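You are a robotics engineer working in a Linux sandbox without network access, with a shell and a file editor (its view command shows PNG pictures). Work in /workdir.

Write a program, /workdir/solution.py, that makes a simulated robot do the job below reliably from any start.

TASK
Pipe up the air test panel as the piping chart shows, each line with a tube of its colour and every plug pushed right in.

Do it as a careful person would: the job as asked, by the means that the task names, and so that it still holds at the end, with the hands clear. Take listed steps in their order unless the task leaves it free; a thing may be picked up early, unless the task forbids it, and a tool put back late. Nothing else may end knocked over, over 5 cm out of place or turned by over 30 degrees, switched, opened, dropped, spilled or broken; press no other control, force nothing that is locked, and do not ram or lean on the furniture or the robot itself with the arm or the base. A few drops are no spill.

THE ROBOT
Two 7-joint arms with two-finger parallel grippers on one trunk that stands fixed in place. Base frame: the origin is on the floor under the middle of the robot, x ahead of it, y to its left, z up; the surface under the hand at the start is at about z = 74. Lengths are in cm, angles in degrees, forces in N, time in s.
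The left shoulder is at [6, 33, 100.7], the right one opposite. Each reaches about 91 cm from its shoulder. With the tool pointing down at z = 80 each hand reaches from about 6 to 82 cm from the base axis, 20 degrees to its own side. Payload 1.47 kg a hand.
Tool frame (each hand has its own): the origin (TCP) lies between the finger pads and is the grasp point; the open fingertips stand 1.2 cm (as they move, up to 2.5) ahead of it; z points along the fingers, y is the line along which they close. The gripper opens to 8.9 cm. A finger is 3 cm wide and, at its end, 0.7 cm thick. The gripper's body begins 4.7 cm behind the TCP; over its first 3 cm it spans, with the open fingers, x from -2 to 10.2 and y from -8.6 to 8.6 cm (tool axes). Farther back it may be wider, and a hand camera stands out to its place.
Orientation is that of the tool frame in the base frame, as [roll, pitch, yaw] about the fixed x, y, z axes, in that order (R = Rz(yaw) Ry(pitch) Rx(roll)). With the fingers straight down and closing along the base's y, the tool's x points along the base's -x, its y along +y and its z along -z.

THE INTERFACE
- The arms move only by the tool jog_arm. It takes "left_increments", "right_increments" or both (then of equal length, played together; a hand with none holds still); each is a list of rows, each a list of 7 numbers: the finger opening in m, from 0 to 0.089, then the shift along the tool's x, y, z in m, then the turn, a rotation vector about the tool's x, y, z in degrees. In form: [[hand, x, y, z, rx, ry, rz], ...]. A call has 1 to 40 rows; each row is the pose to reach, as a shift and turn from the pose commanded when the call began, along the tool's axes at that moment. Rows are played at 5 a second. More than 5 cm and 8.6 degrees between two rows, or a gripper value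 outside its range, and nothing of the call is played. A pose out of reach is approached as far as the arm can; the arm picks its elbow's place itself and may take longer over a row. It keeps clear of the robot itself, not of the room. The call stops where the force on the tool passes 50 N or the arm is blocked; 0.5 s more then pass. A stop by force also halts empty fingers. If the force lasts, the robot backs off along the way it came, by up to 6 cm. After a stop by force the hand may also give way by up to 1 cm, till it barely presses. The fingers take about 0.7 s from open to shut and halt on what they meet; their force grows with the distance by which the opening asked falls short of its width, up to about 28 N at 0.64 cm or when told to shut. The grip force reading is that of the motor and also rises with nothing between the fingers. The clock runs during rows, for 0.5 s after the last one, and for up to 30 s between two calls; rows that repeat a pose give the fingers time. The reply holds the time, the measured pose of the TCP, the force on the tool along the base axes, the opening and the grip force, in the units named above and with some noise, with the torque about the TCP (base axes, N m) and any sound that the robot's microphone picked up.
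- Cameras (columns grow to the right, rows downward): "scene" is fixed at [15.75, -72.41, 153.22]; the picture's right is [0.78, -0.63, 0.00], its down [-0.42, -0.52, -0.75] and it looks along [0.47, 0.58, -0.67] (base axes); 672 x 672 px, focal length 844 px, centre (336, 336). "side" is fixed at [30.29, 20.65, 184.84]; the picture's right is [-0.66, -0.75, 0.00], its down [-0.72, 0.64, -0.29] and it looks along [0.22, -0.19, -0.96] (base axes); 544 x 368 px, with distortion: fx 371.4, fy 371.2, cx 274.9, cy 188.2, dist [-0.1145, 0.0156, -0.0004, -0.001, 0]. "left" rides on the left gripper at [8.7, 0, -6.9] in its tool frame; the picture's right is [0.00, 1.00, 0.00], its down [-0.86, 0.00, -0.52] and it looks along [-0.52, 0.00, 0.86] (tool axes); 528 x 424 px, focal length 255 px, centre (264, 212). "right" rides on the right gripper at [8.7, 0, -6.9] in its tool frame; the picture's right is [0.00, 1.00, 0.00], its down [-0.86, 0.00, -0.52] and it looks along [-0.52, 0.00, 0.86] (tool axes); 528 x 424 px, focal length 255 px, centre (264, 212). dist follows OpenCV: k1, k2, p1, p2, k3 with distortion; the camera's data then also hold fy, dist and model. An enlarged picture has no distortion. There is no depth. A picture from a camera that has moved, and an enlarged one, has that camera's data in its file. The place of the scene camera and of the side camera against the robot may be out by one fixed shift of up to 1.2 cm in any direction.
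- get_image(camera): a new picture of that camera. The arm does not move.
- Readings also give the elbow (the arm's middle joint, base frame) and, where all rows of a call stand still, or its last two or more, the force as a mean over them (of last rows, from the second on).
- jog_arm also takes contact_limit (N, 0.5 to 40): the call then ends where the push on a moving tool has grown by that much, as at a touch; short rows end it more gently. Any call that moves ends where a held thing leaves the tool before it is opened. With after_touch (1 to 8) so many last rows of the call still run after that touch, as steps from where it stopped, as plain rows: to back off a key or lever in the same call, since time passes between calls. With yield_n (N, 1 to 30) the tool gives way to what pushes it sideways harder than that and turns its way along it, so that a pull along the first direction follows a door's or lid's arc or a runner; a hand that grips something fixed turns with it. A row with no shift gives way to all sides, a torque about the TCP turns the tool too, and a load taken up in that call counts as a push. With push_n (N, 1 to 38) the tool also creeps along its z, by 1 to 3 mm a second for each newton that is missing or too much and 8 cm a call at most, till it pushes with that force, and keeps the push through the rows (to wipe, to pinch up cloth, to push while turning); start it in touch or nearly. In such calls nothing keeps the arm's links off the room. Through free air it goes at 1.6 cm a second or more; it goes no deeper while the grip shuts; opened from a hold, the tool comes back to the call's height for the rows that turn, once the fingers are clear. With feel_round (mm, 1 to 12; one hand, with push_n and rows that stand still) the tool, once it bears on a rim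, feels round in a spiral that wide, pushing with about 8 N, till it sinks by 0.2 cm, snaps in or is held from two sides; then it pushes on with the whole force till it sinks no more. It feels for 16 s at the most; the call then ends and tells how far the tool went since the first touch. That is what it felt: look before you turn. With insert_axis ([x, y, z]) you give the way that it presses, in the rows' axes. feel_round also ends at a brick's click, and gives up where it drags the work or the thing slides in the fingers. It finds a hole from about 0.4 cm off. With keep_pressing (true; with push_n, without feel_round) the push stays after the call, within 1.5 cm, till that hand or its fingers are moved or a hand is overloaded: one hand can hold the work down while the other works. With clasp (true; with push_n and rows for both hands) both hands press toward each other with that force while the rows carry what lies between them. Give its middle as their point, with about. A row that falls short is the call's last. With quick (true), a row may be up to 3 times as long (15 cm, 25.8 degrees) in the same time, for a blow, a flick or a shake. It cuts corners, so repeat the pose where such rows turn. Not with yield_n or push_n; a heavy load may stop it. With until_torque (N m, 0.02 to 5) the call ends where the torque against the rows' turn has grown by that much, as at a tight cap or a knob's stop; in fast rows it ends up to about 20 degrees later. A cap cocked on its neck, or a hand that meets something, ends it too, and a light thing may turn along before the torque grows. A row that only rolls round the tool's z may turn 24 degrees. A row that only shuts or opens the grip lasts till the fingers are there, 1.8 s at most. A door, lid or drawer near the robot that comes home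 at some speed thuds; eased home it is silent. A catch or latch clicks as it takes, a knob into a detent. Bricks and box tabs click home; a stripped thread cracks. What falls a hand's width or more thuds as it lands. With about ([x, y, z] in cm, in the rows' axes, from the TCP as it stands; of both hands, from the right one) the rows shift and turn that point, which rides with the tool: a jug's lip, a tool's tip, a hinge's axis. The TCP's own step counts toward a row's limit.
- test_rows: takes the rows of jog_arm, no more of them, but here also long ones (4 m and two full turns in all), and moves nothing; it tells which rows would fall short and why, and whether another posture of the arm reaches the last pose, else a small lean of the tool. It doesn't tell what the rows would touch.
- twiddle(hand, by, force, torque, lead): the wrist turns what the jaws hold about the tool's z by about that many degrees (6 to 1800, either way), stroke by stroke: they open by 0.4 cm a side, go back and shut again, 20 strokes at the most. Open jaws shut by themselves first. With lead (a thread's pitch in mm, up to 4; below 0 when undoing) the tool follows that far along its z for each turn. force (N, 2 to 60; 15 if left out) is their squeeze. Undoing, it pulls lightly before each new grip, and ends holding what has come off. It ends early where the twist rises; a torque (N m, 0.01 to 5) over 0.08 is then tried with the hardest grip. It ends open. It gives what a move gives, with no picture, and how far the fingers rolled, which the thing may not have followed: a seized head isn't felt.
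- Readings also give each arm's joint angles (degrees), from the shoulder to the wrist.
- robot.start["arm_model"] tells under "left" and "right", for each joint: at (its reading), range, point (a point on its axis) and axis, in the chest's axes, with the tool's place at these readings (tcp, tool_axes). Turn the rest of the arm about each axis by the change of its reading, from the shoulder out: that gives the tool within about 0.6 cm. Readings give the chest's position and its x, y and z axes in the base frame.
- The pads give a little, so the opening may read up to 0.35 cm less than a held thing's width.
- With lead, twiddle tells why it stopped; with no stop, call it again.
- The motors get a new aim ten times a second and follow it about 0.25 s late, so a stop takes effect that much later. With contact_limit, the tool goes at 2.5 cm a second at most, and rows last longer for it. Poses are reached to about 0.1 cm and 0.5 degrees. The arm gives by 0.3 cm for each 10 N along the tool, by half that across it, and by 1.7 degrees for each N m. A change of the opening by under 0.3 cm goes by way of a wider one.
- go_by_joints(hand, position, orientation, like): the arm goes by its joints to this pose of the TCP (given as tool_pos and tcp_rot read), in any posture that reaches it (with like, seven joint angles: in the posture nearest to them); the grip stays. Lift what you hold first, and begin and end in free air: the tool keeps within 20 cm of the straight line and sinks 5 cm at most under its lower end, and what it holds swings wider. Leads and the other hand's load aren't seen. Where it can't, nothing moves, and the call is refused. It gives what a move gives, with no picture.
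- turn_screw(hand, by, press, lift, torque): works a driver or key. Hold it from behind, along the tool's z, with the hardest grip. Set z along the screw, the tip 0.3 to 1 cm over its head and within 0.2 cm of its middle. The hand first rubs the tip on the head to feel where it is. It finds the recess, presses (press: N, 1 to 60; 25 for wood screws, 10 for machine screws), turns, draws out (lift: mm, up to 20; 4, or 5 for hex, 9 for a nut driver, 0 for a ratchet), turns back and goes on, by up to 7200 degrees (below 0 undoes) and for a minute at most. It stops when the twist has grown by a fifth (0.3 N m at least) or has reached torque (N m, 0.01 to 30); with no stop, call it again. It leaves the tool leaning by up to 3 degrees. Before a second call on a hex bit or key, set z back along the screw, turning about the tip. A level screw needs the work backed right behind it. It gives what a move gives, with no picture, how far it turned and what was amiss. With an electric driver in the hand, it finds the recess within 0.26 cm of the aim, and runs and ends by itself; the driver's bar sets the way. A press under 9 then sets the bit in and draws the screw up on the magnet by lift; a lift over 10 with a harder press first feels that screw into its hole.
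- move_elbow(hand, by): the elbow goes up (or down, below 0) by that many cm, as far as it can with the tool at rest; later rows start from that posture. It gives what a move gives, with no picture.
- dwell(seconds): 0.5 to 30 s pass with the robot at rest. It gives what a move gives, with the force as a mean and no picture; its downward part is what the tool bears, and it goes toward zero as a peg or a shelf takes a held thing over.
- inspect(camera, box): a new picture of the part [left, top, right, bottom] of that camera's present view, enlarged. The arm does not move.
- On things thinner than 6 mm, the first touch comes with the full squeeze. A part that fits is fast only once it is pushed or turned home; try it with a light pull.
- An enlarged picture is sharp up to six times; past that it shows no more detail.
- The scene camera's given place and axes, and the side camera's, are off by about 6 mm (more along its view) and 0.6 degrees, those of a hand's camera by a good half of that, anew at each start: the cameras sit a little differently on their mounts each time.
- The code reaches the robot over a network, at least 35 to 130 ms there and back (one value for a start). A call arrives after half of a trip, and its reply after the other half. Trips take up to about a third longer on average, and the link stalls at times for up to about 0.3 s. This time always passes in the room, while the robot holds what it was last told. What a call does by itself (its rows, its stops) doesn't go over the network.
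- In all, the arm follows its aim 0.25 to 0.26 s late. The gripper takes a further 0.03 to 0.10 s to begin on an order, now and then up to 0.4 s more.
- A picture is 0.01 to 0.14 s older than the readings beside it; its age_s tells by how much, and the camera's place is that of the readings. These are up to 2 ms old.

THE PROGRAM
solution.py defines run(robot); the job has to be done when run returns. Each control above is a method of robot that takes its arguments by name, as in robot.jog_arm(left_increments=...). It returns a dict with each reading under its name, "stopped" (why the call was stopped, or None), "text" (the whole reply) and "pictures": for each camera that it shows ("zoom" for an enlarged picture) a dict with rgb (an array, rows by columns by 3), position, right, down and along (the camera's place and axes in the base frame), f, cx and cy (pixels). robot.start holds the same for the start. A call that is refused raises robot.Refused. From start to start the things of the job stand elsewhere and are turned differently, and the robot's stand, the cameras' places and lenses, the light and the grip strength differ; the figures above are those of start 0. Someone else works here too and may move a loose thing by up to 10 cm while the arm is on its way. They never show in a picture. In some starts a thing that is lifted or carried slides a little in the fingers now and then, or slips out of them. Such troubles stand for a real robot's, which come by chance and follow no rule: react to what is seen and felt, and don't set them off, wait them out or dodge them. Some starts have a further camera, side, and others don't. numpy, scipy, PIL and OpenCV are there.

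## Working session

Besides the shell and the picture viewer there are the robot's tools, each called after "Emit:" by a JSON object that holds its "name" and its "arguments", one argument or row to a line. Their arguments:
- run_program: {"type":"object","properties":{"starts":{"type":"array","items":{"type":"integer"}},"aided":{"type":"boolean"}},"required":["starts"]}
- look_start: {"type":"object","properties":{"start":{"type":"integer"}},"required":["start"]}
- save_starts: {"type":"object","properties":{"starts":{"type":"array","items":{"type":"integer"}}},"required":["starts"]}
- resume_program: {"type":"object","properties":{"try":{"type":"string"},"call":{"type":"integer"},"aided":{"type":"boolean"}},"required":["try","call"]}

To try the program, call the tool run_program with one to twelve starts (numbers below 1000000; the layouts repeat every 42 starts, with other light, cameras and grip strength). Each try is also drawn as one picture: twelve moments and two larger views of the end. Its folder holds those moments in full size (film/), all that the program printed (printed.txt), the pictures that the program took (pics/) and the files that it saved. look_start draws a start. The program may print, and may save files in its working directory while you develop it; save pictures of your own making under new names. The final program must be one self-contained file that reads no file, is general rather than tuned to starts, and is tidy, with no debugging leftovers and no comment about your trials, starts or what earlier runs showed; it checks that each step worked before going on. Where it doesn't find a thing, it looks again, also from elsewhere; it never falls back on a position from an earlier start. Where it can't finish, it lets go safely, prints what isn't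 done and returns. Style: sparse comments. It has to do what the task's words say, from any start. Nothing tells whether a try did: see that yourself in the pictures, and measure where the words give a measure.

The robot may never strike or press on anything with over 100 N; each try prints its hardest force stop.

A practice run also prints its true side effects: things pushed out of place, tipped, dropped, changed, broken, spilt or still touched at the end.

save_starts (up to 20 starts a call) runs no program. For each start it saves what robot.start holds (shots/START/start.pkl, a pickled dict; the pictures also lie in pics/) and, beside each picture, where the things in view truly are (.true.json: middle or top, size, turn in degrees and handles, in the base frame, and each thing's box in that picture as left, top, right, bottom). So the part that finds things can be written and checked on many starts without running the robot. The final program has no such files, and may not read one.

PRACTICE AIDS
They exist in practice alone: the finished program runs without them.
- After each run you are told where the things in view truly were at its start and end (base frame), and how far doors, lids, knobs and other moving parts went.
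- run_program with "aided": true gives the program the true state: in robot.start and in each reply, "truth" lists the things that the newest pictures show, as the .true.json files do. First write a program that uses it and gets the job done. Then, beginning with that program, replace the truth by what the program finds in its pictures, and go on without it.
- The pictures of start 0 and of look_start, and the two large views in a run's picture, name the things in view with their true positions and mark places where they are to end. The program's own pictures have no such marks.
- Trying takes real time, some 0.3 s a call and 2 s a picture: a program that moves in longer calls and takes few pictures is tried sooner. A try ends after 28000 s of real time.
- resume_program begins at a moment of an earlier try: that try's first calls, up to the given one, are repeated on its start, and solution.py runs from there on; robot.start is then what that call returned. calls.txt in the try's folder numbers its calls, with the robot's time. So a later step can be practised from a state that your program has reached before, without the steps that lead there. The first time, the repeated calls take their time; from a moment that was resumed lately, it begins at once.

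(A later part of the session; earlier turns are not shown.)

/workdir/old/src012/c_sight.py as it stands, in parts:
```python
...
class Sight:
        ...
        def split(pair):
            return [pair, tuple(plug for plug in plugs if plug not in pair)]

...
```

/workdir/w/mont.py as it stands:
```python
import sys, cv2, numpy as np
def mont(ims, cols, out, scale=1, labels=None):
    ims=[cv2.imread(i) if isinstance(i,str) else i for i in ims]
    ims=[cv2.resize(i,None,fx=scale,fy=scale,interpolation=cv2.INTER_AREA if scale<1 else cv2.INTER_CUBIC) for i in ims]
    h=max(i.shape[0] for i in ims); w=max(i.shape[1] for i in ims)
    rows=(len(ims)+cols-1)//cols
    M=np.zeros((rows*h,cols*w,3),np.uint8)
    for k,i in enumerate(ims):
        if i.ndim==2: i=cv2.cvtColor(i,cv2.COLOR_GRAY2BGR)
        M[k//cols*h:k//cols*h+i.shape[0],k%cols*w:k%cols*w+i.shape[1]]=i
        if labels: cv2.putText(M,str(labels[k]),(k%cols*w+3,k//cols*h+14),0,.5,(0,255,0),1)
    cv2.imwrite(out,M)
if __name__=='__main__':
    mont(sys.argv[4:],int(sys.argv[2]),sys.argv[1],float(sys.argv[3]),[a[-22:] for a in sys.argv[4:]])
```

View /workdir/runs/035_start3425/film.png

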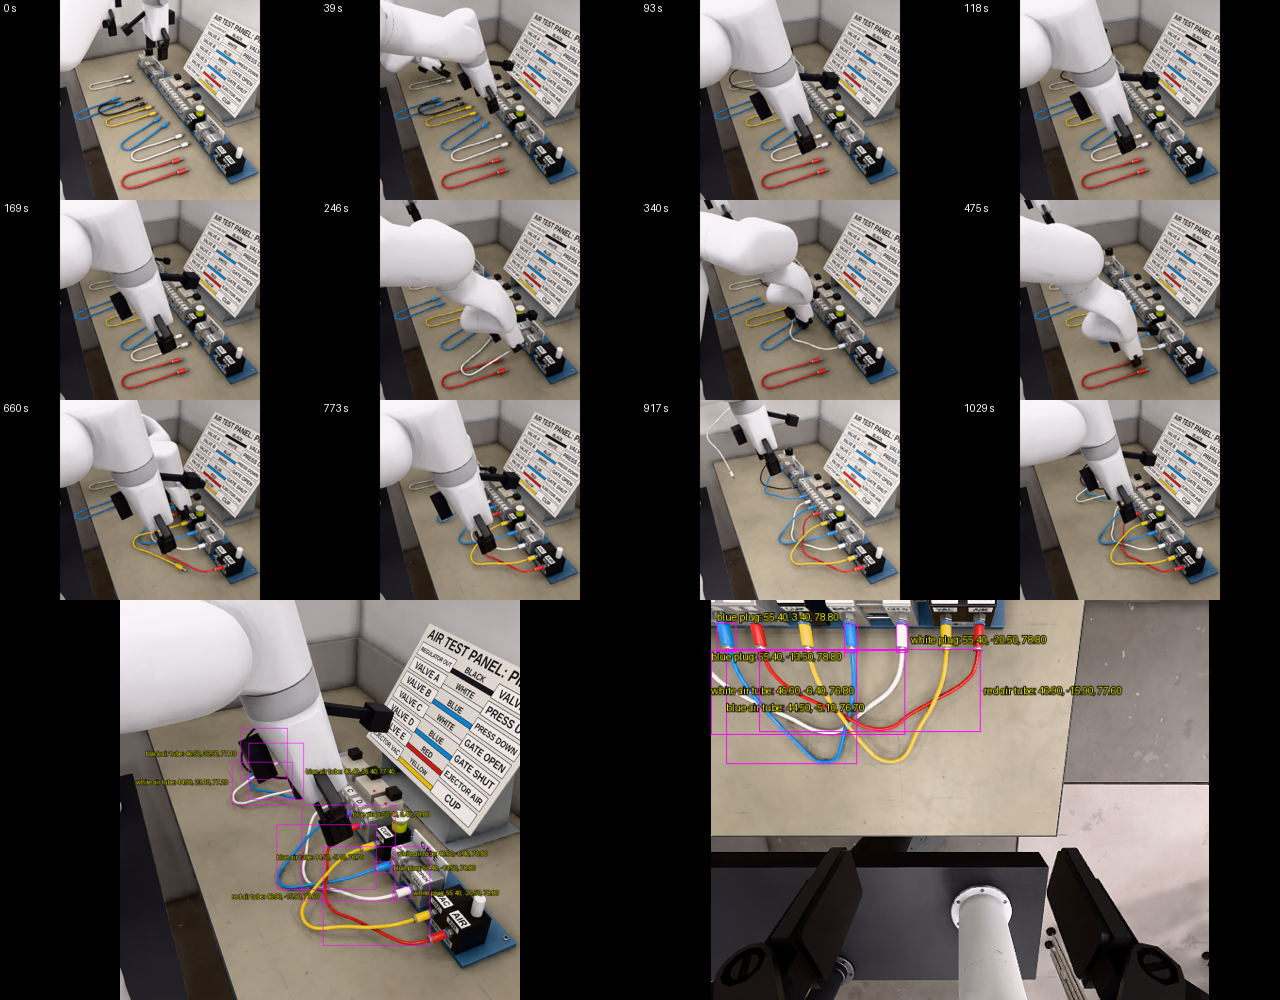

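View /tmp/end0.png

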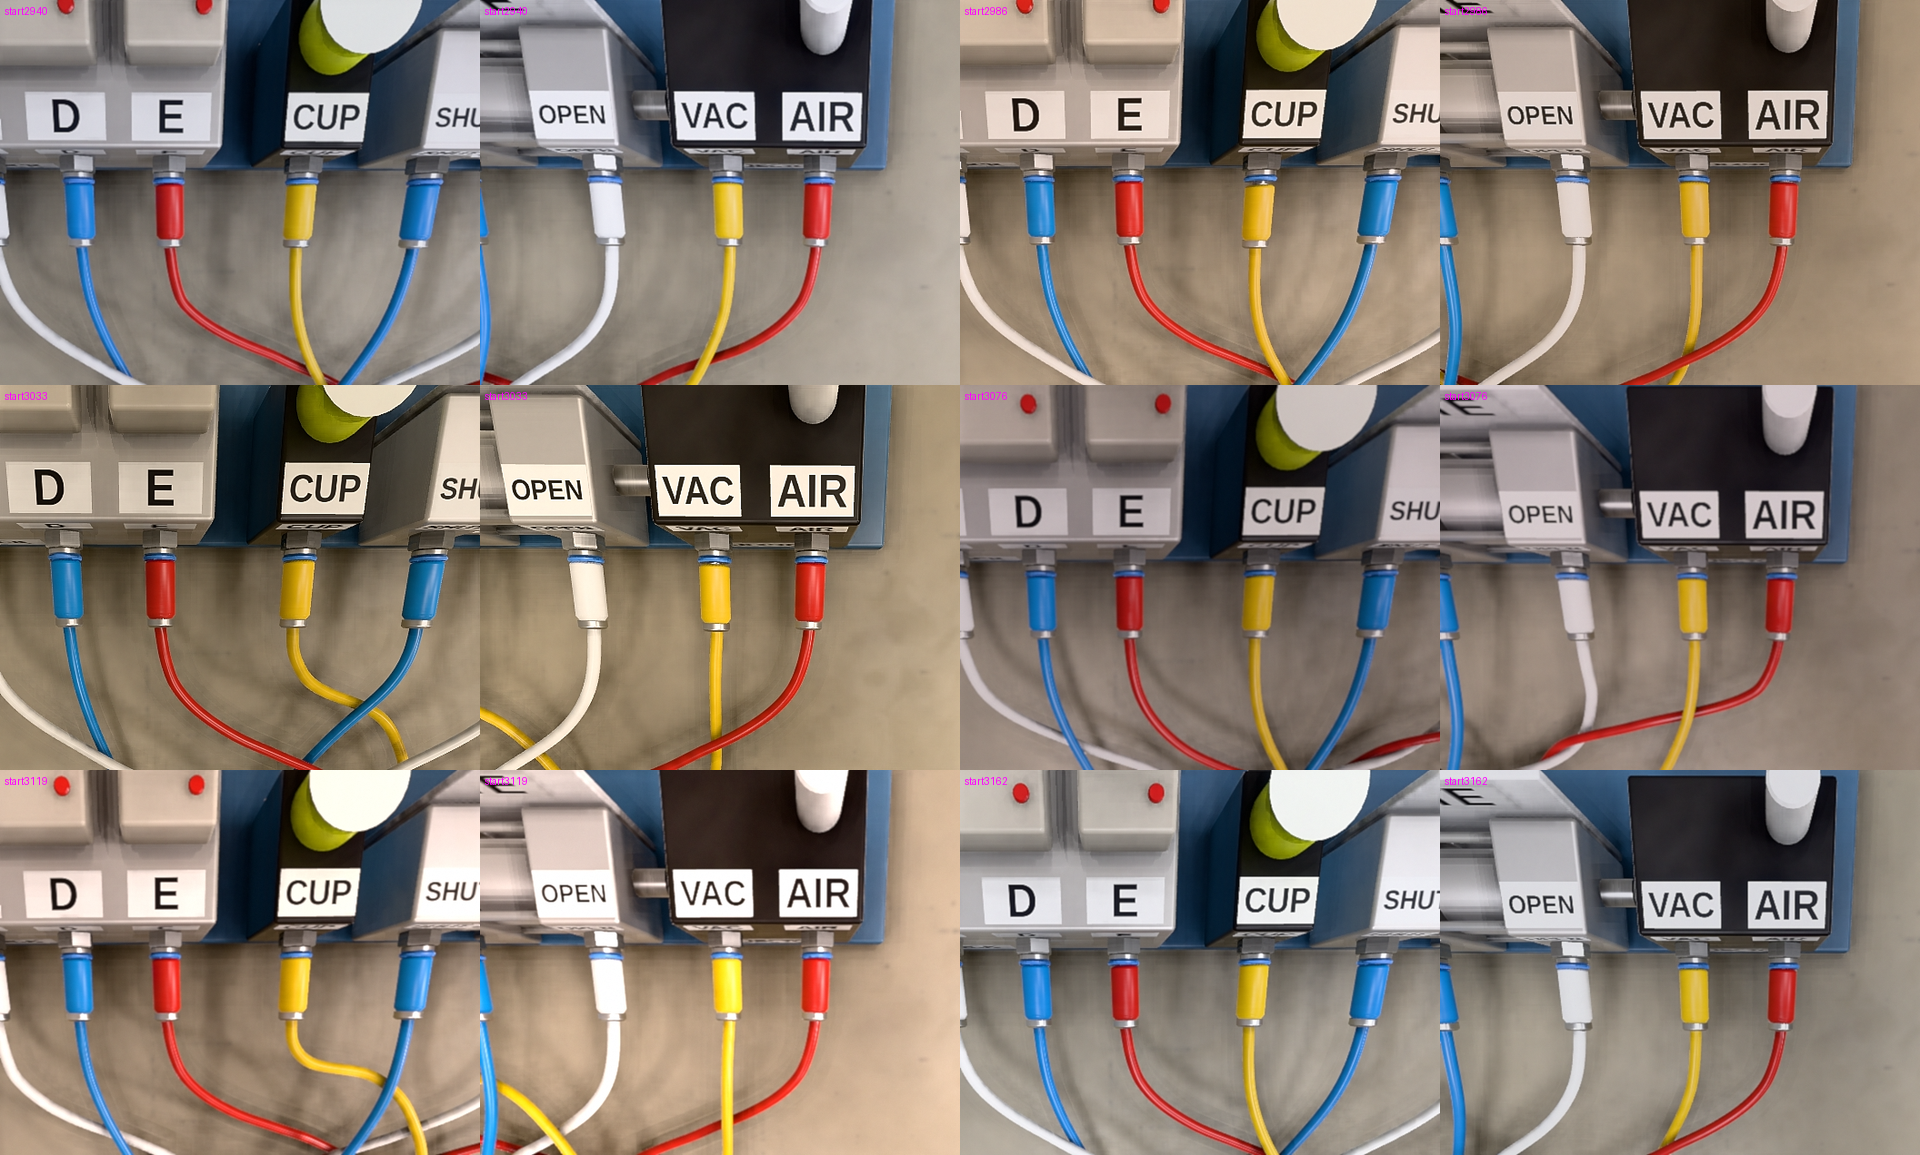

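View /tmp/end1.png

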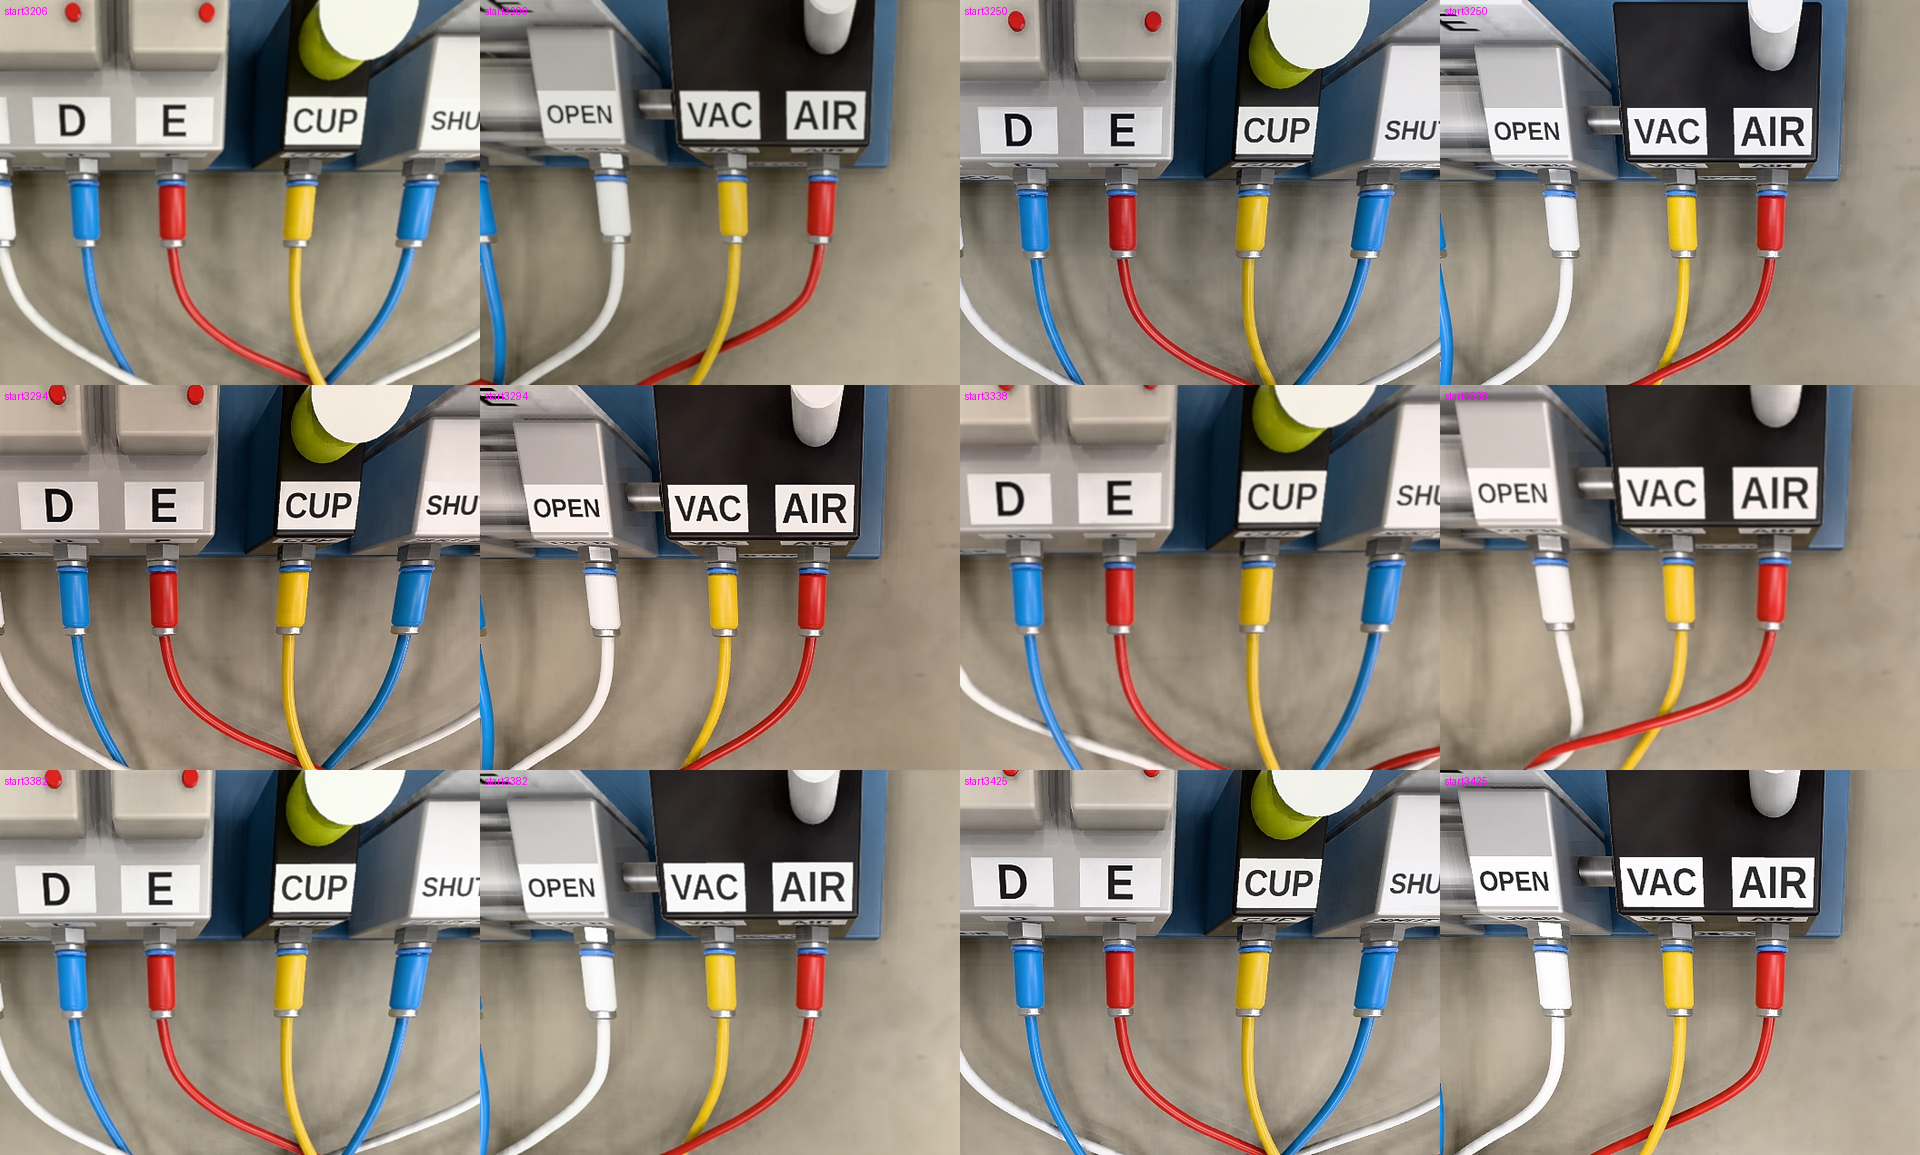

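```bash
cd /workdir; tail -45 runs/035_start2986/calls.txt | awk '{printf "%s:%s ",$1,$4}'; python3 - <<'EOF'
import glob
from PIL import Image, ImageDraw
M=Image.new('RGB',(1600,1000))
k=0
for r,idx,box in (('2986',-4,(290,170,370,280)),('2986',-3,None),('2940',-4,(290,170,370,280)),('3033',-1,(220,170,300,280))):
    ps=sorted(glob.glob(f'runs/035_start{r}/pics/*zoom*.png'))
    im=Image.open(ps[idx]).convert('RGB')
    im=im.crop((130,160,400,300)).resize((800,415),Image.BICUBIC)
    ImageDraw.Draw(im).text((5,5),r,fill=(255,0,255))
    M.paste(im,(k%2*800,k//2*420)); k+=1
M.crop((0,0,1600,840)).save('/tmp/a.png')
EOF
```

```text
674:go_by_joints 675:jog_arm 676:jog_arm 677:jog_arm 678:jog_arm 679:jog_arm 680:jog_arm 681:jog_arm 682:jog_arm 683:jog_arm 684:jog_arm 685:jog_arm 686:jog_arm 687:jog_arm 688:jog_arm 689:jog_arm 690:jog_arm 691:jog_arm 692:jog_arm 693:jog_arm 694:jog_arm 695:jog_arm 696:jog_arm 697:jog_arm 698:jog_arm 699:go_by_joints 700:go_by_joints 701:inspect 702:jog_arm 703:inspect 704:go_by_joints 705:inspect 706:jog_arm 707:inspect 708:go_by_joints 709:go_by_joints 710:inspect 711:jog_arm 712:inspect 713:go_by_joints 714:inspect 715:jog_arm 716:inspect 717:go_by_joints 718:go_by_joints 
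```

View /tmp/a.png

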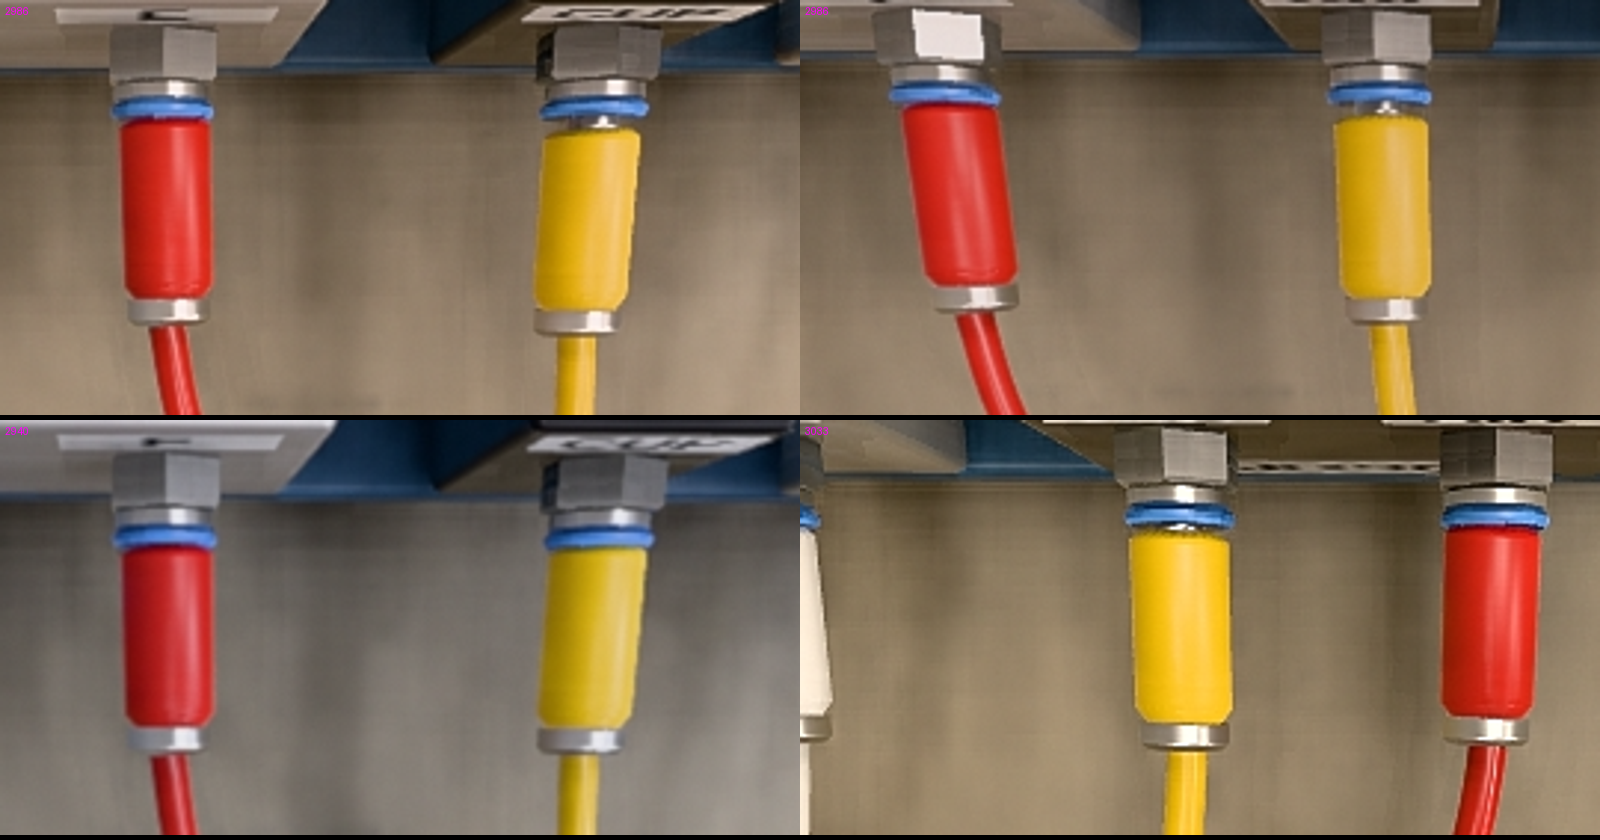

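```bash
cd /workdir; cat w/res.py; cat mk; python3 - <<'EOF'
import itertools
for r in ('2986','3033'):
    L=[l.split() for l in open(f'runs/035_start{r}/calls.txt')]
    out=[]
    for k,g in itertools.groupby(L,key=lambda l:l[3]):
        g=list(g); 
        out.append({'jog_arm':'j','inspect':'I','go_by_joints':'G','move_elbow':'e','get_image':'P'}[k]+(f'{len(g)}' if len(g)>1 else '')+(f'[{g[0][0]}-{g[-1][0]}]\n' if len(g)>8 else ''))
    print(r,''.join(out))
EOF
```

```text
# res.py RUN st:op,secs ... -> writes a solution.py that resumes at those ops; prints the call numbers
from su import *
T={}
for a in sys.argv[2:]:
    st,k=a.split(':'); k,secs=map(int,k.split(',')); r=f'runs/{sys.argv[1]}_start{st}'; o=ops(r)[k]
    txt=open(r+'/log.txt').read(); clock=float(re.findall(r'\n    \. (\S+)',txt[:txt.index(o['sv'])])[-1])
    call=min((abs(float(l.split()[1])-clock),int(l.split()[0])) for l in open(r+'/calls.txt') if l.split()[3] in('jog_arm','go_by_joints'))[1]
    org,yaw,m=pickle.load(open(r+'/panel.pkl','rb'))
    T[clock]=(list(map(float,org)),float(yaw),[list(map(float,x)) for x in m],eval(o['sv'][o['sv'].index('] [')+2:]),secs); print(r[5:],call)
open('solution.py','w').write(''.join(open(f).read() for f in sorted(glob.glob('src/*.py')))+f'''
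STATES={T}
_run=run
def run(robot):
    global CAP, locate_panel
    org,yaw,m,filled,secs=STATES[min(STATES,key=lambda c:abs(c-robot.start['clock']))]
    CAP=robot.start['clock']+secs
    def locate_panel(hands):
        for h,x in zip(hands,m): h.mount=np.array(x)
        return Panel(org,yaw)
    init=Line.__init__
    def init2(s,*a):
        init(s,*a); s.filled=[p for p in s.ports if p in filled]
    Line.__init__=init2
    _run(robot)
''')
#!/bin/bash
cd /workdir; cat src/*.py > solution.py; python3 -m py_compile solution.py
2986 e2jej3I4j3IjIjIjIGj2IjIGjIjIG2I2jIjIjIj25[43-67]
GI2jIjIjIGj26[78-103]
G2I2jIjIjIj7Gj20[122-141]
GIjIj13[146-158]
GIjIGIjIG2I2GjIjIjIGj22[179-200]
G2I2GjIjIjIj27[212-238]
G2I2jIjIjIGj10[250-259]
GI2jIjIjIG2j24[271-294]
G2I2jIjIjIj25[305-329]
GI2jIjIjIGj23[340-362]
G2I2GjIjIjIj22[374-395]
GIjIG2IjIG2IjIj16[410-425]
GIjIG2IjIG2IjIGIjIG2I2jIjIjIG2j10[456-465]
G2I2jIjIjIjIjIjIj10[482-491]
GI2jIjIjIj22[501-522]
GI2GjIjIjIj29[533-561]
G2I2GjIjIjIGj24[574-597]
G2I2jIjIjIjIjIjIGj10[615-624]
GI2jIjIjIj30[634-663]
GI2jIjIjIG2j24[675-698]
G2IjIGIjIG2IjIGIjIG2
3033 j3I4ej3IjIjIjIGj2IjIGjIjIG2I2GjIjIjIj26[41-66]
G2I2jIjIjIGj10[78-87]
GI2jIjIjIj6G2I2jIjIjIGj11[114-124]
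G2I2jIjIjIj24[135-158]
GI2j2IjIjIj26[169-194]
GI2j2IjIjIGj24[206-229]
G2I2jIjIjIj27[240-266]
GI2GjIjIjIj23[277-299]
G2I2jIjIjIj30[310-339]
GI2jIjIjIj13[349-361]
GI2jIjIjIGj23[372-394]
G2I2jIjIjIj13[405-417]
GI2jIjIjIj28[427-454]
GI2GjIjIjIjIjIjIGj10[472-481]
G2I2GjIjIjIGj26[494-519]
G2I2j3Ij2IjIGj29[534-562]
G2I2j2IjIjIj22[574-595]
GI2GjIjIjIj27[606-632]
G2I2j2Ij2IjIGj31[646-676]
GIjIG2IjIG2IjIGIjIG2
```

```bash
cd /workdir && grep -n 'DBG' src/e*.py | cut -c1-220; grep -h -i 'out ' runs/034*/log.txt | head -5; ls runs/034_start2477
```

```text
23:    log('   down', hand.pos - grip.pos, hand.force)  #DBG
31:    log('   pinched', hand.gap)  #DBG
35:    log('   gap', hand.gap)  #DBG
54:            log('   EASE', push)  #DBG
60:            log('   HOOKED', hand.force)  #DBG
73:            log('   TUG', hand.force)  #DBG
97:    log('   shift to', pos, grip.spot, 'HOIST' * bool(grip.hoist))  #DBG
99:    grip.hand.picture()  #DBG
129:        log('   nudge', self.offset(), hand.force, hand.gap, hand.heard[-8:])  #DBG
174:        log('   PUSHED snap', self.snapped(), 'depth', round(depth, 2), 'pull', round(push, 1), self.offset())  #DBG
201:        pickle.dump((self.panel.origin, self.panel.yaw, [h.mount for h in self.hands]), open('panel.pkl', 'wb'))  #DBG
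204:            if self.hands[0].reply['clock'] > CAP or self.hands[1].reply['clock'] > CAP: raise Stuck('cap')  #DBG
235:        log('SURVEY', [v.n for v in sight.views], [p for l in self.lines for p in l.filled])  #DBG
264:        log('CLOSE', [v.n for v in views], point)  #DBG
285:                    log('EMPTY', port)  #DBG
361:                move.costs = costs  #DBG
381:                log('   lower end', line.lower_end, ends)  #DBG
401:            move.note = (round(cost, 1), move.plug, move.port, (round(trouble(move), 1), move.costs) if move.first else 0, grip)  #DBG
402:        for o in sorted(options, key=lambda o: o[0])[:5]: log('   option', *o[1].note)  #DBG
409:        log('HANDLE', hand.reply['clock'], move.plug, move.port, hand.side, 'tries', self.tries[move.port])  #DBG
426:            log('SETBACK', traceback.format_exc().splitlines()[-1])  #DBG
428:                grip.hand.picture()  #DBG
437:        log('   fitted', plug, truth_near(plan.sight.view_of(seen.middle), plug.point(0.6)))  #DBG
448:        log('   direct', grip)  #DBG
458:            log('   other', other)  #DBG
459:        log('   grip', grip)  #DBG
472:        held(grip.hand, 'ready', insertion.tip)  #DBG
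477:        log('   PLUGGED', move.port)  #DBG
501:        log('   LAY', move.lay, self.panel.local(move.landings()[move.lay, 1])[:2], move.plug.mate and round(move.side * (move.plug.mate.middle - move.plug.middle) @ move.plug.axes[:, 1], 1))  #DBG
511:        log('RESEAT', port, out)  #DBG
554:CAP = 2600  #DBG
555:def truth_near(view, point):  #DBG
556:    near = [t for t in view.truth or [] if t['name'].endswith('plug') and norm(vec(*t['centre']) - point) < 2.5]  #DBG
557:    return [(t['name'], t['centre'], t['yaw'], t.get('tilt')) for t in sorted(near, key=lambda t: norm(vec(*t['centre']) - point))[:1]]  #DBG
558:def held(hand, tag, tip):  #DBG
559:    v = hand.picture([176, 175, 352, 316])  #DBG
560:    log('   HELD', tag, v.n, 'tip', hand.pos + hand.rot @ tip, truth_near(v, hand.pos + hand.rot @ vec(0.8, 0, 2.6)))  #DBG
562:    LOG.extend([open('log.txt', 'w'), open('views.pkl', 'wb')])  #DBG
568:        log(traceback.format_exc())  #DBG
569:    if job.panel: job.survey()  #DBG
    . 1.2 l [ 41.7   28.56 103.06] [-180.0, -0.1, 180.0] F [0.8 0.6 0. ] gap 8.91 el 41.24 [  44  -27  -30  129  -14   76 -160] EXTRA {'left hand out of reach, approached as far as the arm can': 'row 1'}
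    . 2.4 l [ 41.69  28.57 103.07] [-180.0, 0.0, 180.0] F [0.3 0.2 0.4] gap 8.91 el 38.07 [  29  -25  -18  129   -8   75 -166] EXTRA {'left hand out of reach, approached as far as the arm can': 'row 1'}
    . 3.3 l [ 41.7   28.58 103.09] [-180.0, 0.0, 180.0] F [-0.3  0.2  0.7] gap 8.91 el 38.07 [  29  -25  -18  129   -8   75 -166] EXTRA {'left hand out of reach, approached as far as the arm can': 'row 1'}
    . 5.1 l [ 42.11  25.9  102.48] [-179.8, 3.0, -179.9] F [-0.1  0.2 -0.1] gap 8.91 el 38.22 [  30  -25  -16  131   -8   70 -162] EXTRA {'left hand out of reach, approached as far as the arm can': 'row 1'}
   option 4.4 <black [61.66 17.13 74.63] y22.4 p0.0 L0.88> REGULATOR OUT (29.0, array([3.56, 2.65, 1.66])) <sleeve DIRECT left [61.39 17.01 74.63] y22 t15.0 open2.9 a-0.3 rooms[1.95 1.95] entry[0. 0.] c1.2>
calls.txt
film
film.png
log.txt
panel.pkl
pics
printed.txt
solution.py
views.pkl
```

```bash
cd /workdir && for f in runs/03[0-4]*/log.txt runs/02[4-9]*/log.txt; do grep -E 'RESEAT|PUSHED|PLUGGED' $f | awk -v f=$f '/snap False/{print f, $0; n=1; next} /RESEAT/{print f,$0; n=1; next} n{print "     ",$0; n=0}'; done | cut -c1-150; grep -h PUSHED runs/03[0-4]*/log.txt | awk '{print $3}' | sort | uniq -c
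```

```text
runs/032_start2022/log.txt    PUSHED snap False depth 1.09 pull -4.0 [ 1.05 -0.03 -0.32]
         PLUGGED EJECTOR AIR
runs/032_start2022/log.txt RESEAT EJECTOR AIR 0.6000000000000001
         PUSHED snap True depth 1.68 pull -4.9 [ 1.69 -0.03  0.07]
runs/034_start2399/log.txt RESEAT VALVE D 0.7200000000000002
         PUSHED snap True depth 1.61 pull -5.6 [ 1.59 -0.06  0.23]
runs/034_start2801/log.txt    PUSHED snap False depth 1.88 pull 0.1 [ 1.43  0.13 -0.48]
runs/034_start2801/log.txt    PUSHED snap False depth 0.93 pull 0.1 [0.48 0.36 0.04]
         PUSHED snap True depth 1.7 pull -4.1 [1.68 0.1  0.09]
runs/034_start2884/log.txt    PUSHED snap False depth 1.3 pull -5.0 [1.37 0.02 0.1 ]
         PLUGGED CUP
runs/034_start2884/log.txt RESEAT CUP 0.20000000000000007
         PUSHED snap True depth 1.68 pull -4.3 [1.67 0.02 0.05]
runs/024_start1384/log.txt RESEAT GATE OPEN 0.24000000000000005
runs/024_start1384/log.txt    PUSHED snap False depth 1.81 pull -4.4 [ 1.84 -0.05 -0.24]
runs/024_start1478/log.txt    PUSHED snap False depth 1.79 pull -6.3 [ 1.79 -0.   -0.38]
         PLUGGED VALVE D
runs/024_start1478/log.txt RESEAT VALVE D 0.24000000000000005
         PUSHED snap True depth 1.65 pull -4.8 [ 1.66 -0.03  0.07]
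runs/024_start1750/log.txt    PUSHED snap False depth 1.37 pull -1.1 [ 0.75  0.08 -0.28]
runs/024_start1750/log.txt    PUSHED snap False depth 1.62 pull 0.3 [1.06 0.57 1.19]
         PUSHED snap True depth 1.63 pull -4.6 [ 1.62 -0.03 -0.05]
runs/024_start1750/log.txt RESEAT CUP 0.20000000000000007
runs/024_start1750/log.txt    PUSHED snap False depth 1.71 pull -5.8 [ 1.69 -0.02 -0.01]
      4 False
    344 True
```

```bash
cd /workdir && for r in 024_start1384 024_start1750 034_start2884; do echo $r; grep -A70 RESEAT runs/$r/log.txt | grep -E 'RESEAT|nudge|PUSHED|down|gap [0-9.]+$' | head -16| cut -c1-140; done; cat runs/035_start2986/pics/$(ls runs/035_start2986/pics | grep zoom.json | head -1); ls runs/035_start2986/pics | head -40 | tr '\n' ' '; cat w/u.py | head -40; sed -n 550,580p src/e*.py; grep -n -A12 'def log' src/a*.py
```

```text
024_start1384
RESEAT GATE OPEN 0.24000000000000005
   down [ 0.04 -0.19  0.02] [0.24 0.1  0.27]
   gap 1.39
   nudge [ 1.37 -0.04 -0.05] [-9.82  2.11  3.55] 1.39 snapsnap
   nudge [ 1.59 -0.05 -0.07] [-11.19   1.72   1.46] 1.39 snapsnap
   nudge [ 1.61 -0.05 -0.12] [-19.18   2.02   3.5 ] 1.39 snapsnap
   nudge [ 1.78 -0.02 -0.25] [-23.31   1.8    2.26] 1.39 snapsnap
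   nudge [ 1.81 -0.01 -0.3 ] [-31.3    1.71   4.04] 1.39 snapsnap
   nudge [ 1.84 -0.05 -0.24] [  4.4   -0.91 -10.93] 1.39 snapsnap
   PUSHED snap False depth 1.81 pull -4.4 [ 1.84 -0.05 -0.24]
   nudge [ 1.83 -0.05 -0.25] [-5.02 -1.5  -6.39] 1.39 snapsnap
024_start1750
RESEAT CUP 0.20000000000000007
   down [ 0.   -0.   -0.05] [ 0.01  0.19 -0.09]
   gap 1.41
   nudge [ 1.5  -0.03 -0.03] [-9.47 -0.54  3.85] 1.41 snapsnap
   nudge [ 1.66  0.   -0.04] [-10.8   -0.77   1.09] 1.41 snapsnap
   nudge [ 1.66  0.   -0.08] [-18.74  -1.45   2.55] 1.41 snapsnap
   nudge [ 1.71 -0.02 -0.16] [-25.57   0.17   4.68] 1.41 snapsnap
   nudge [ 1.69 -0.02 -0.03] [  1.65   0.67 -11.58] 1.41 snapsnap
   nudge [ 1.69 -0.02 -0.02] [ 1.75  0.55 -0.65] 1.41 snapsnap
   nudge [ 1.69 -0.02 -0.01] [ 5.81  0.94 -1.19] 1.41 snapsnap
   PUSHED snap False depth 1.71 pull -5.8 [ 1.69 -0.02 -0.01]
   nudge [ 1.69 -0.03 -0.02] [ 1.09  2.01 -0.03] 1.41 snapsnap
034_start2884
RESEAT CUP 0.20000000000000007
   down [-0.05  0.03  0.1 ] [0.36 0.11 0.14]
   gap 1.36
   nudge [ 1.41  0.03 -0.06] [-9.72 -0.71  3.31] 1.36 snapsnap
   nudge [ 1.67  0.03 -0.06] [-12.49  -1.23   3.03] 1.36 snapsnap
   nudge [ 1.68  0.04 -0.1 ] [-18.35   0.19   3.02] 1.36 snapsnap
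   nudge [ 1.67  0.02 -0.07] [-0.91  0.69 -4.4 ] 1.36 snapsnap
   nudge [1.67 0.02 0.05] [4.29 1.5  0.16] 1.36 snapsnap
   PUSHED snap True depth 1.68 pull -4.3 [1.67 0.02 0.05]
   nudge [1.67 0.02 0.05] [-0.63  0.35  0.12] 1.36 snapsnap
{"position": [33.86, 15.03, 104.41], "right": [-0.0012, 1.0, 0.0021], "down": [0.6899, -0.0007, 0.7238], "along": [0.7238, 0.0023, -0.6899], "f": 480.7, "cx": 497.5, "cy": 286.4, "age_s": 0.115}000_left.json 000_left.png 000_right.json 000_right.png 000_scene.json 000_scene.png 000_side.json 000_side.png 009_zoom.json 009_zoom.png 010_zoom.json 010_zoom.png 011_zoom.json 011_zoom.png 012_zoom.json 012_zoom.png 017_zoom.json 017_zoom.png 019_zoom.json 019_zoom.png 022_zoom.json 022_zoom.png 024_zoom.json 024_zoom.png 029_zoom.json 029_zoom.png 031_zoom.json 031_zoom.png 035_zoom.json 035_zoom.png 037_zoom.json 037_zoom.png 041_zoom.json 041_zoom.png 042_zoom.json 042_zoom.png 045_zoom.json 045_zoom.png 047_zoom.json 047_zoom.png import json, cv2, numpy as np, glob, pickle, sys
sys.path.insert(0,'/workdir/w')
from mont import mont
np.set_printoptions(precision=2,suppress=True,linewidth=200)
def load(f):
    c=json.load(open(f[:-4]+'.json')); c={k:np.array(v) if isinstance(v,list) else v for k,v in c.items()}
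    c['rgb']=cv2.imread(f)[:,:,::-1].copy(); return c
def proj(c,P):
    d=np.asarray(P)-c['position']; z=d@c['along']
    return np.stack([c['cx']+c['f']*(d@c['right'])/z,c['cy']+c['f']*(d@c['down'])/z],-1)
def ray(c,u):
    u=np.asarray(u,float); d=c['along']+((u[...,:1]-c['cx'])*c['right']+(u[...,1:]-c['cy'])*c['down'])/c['f']
    return d/np.linalg.norm(d,axis=-1,keepdims=True)
def onz(c,u,z):
    d=ray(c,u); return c['position']+d*((z-c['position'][2])/d[...,2:])
def top(c,z=74.5,x=(25,80),y=(-50,50),s=10):
    X,Y=np.meshgrid(np.arange(x[1],x[0],-1/s),np.arange(y[1],y[0],-1/s),indexing='ij')
    u=proj(c,np.stack([X,Y,X*0+z],-1)).astype(np.float32)
    return cv2.remap(c['rgb'],u[...,0]-.5,u[...,1]-.5,cv2.INTER_LINEAR)
                if self.panel:
                    hand.travel(vec(36, 28 * hand.sign, 108), attitude())


CAP = 2600  #DBG
def truth_near(view, point):  #DBG
    near = [t for t in view.truth or [] if t['name'].endswith('plug') and norm(vec(*t['centre']) - point) < 2.5]  #DBG
    return [(t['name'], t['centre'], t['yaw'], t.get('tilt')) for t in sorted(near, key=lambda t: norm(vec(*t['centre']) - point))[:1]]  #DBG
def held(hand, tag, tip):  #DBG
    v = hand.picture([176, 175, 352, 316])  #DBG
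    log('   HELD', tag, v.n, 'tip', hand.pos + hand.rot @ tip, truth_near(v, hand.pos + hand.rot @ vec(0.8, 0, 2.6)))  #DBG
def run(robot):
    LOG.extend([open('log.txt', 'w'), open('views.pkl', 'wb')])  #DBG
    job = Piping(robot)
    try:
        job.work()
    except Exception as reason:
        print("Stopped:", reason)
        log(traceback.format_exc())  #DBG
    if job.panel: job.survey()  #DBG
    job.withdraw()
    filled = [port for line in job.lines for port in line.filled]
    missing = [f"{colour} tube into {port}" for colour, *ports in CHART for port in ports if port not in filled]
    print("Not done: " + ", ".join(missing) if missing else "All seven lines are piped.")
16:def log(*a):  #DBG
17-    if LOG: print(*a, file=LOG[0], flush=True)  #DBG
18-
19-# The piping chart, and the ports by their distance to the right of the regulator's.
20-CHART = (
21-    ("black", "REGULATOR OUT", "VALVE IN"),
22-    ("white", "PRESS UP", "VALVE A"),
23-    ("blue", "PRESS DOWN", "VALVE B"),
24-    ("white", "VALVE C", "GATE OPEN"),
25-    ("blue", "VALVE D", "GATE SHUT"),
26-    ("red", "VALVE E", "EJECTOR AIR"),
27-    ("yellow", "CUP", "EJECTOR VAC"),
28-)
```

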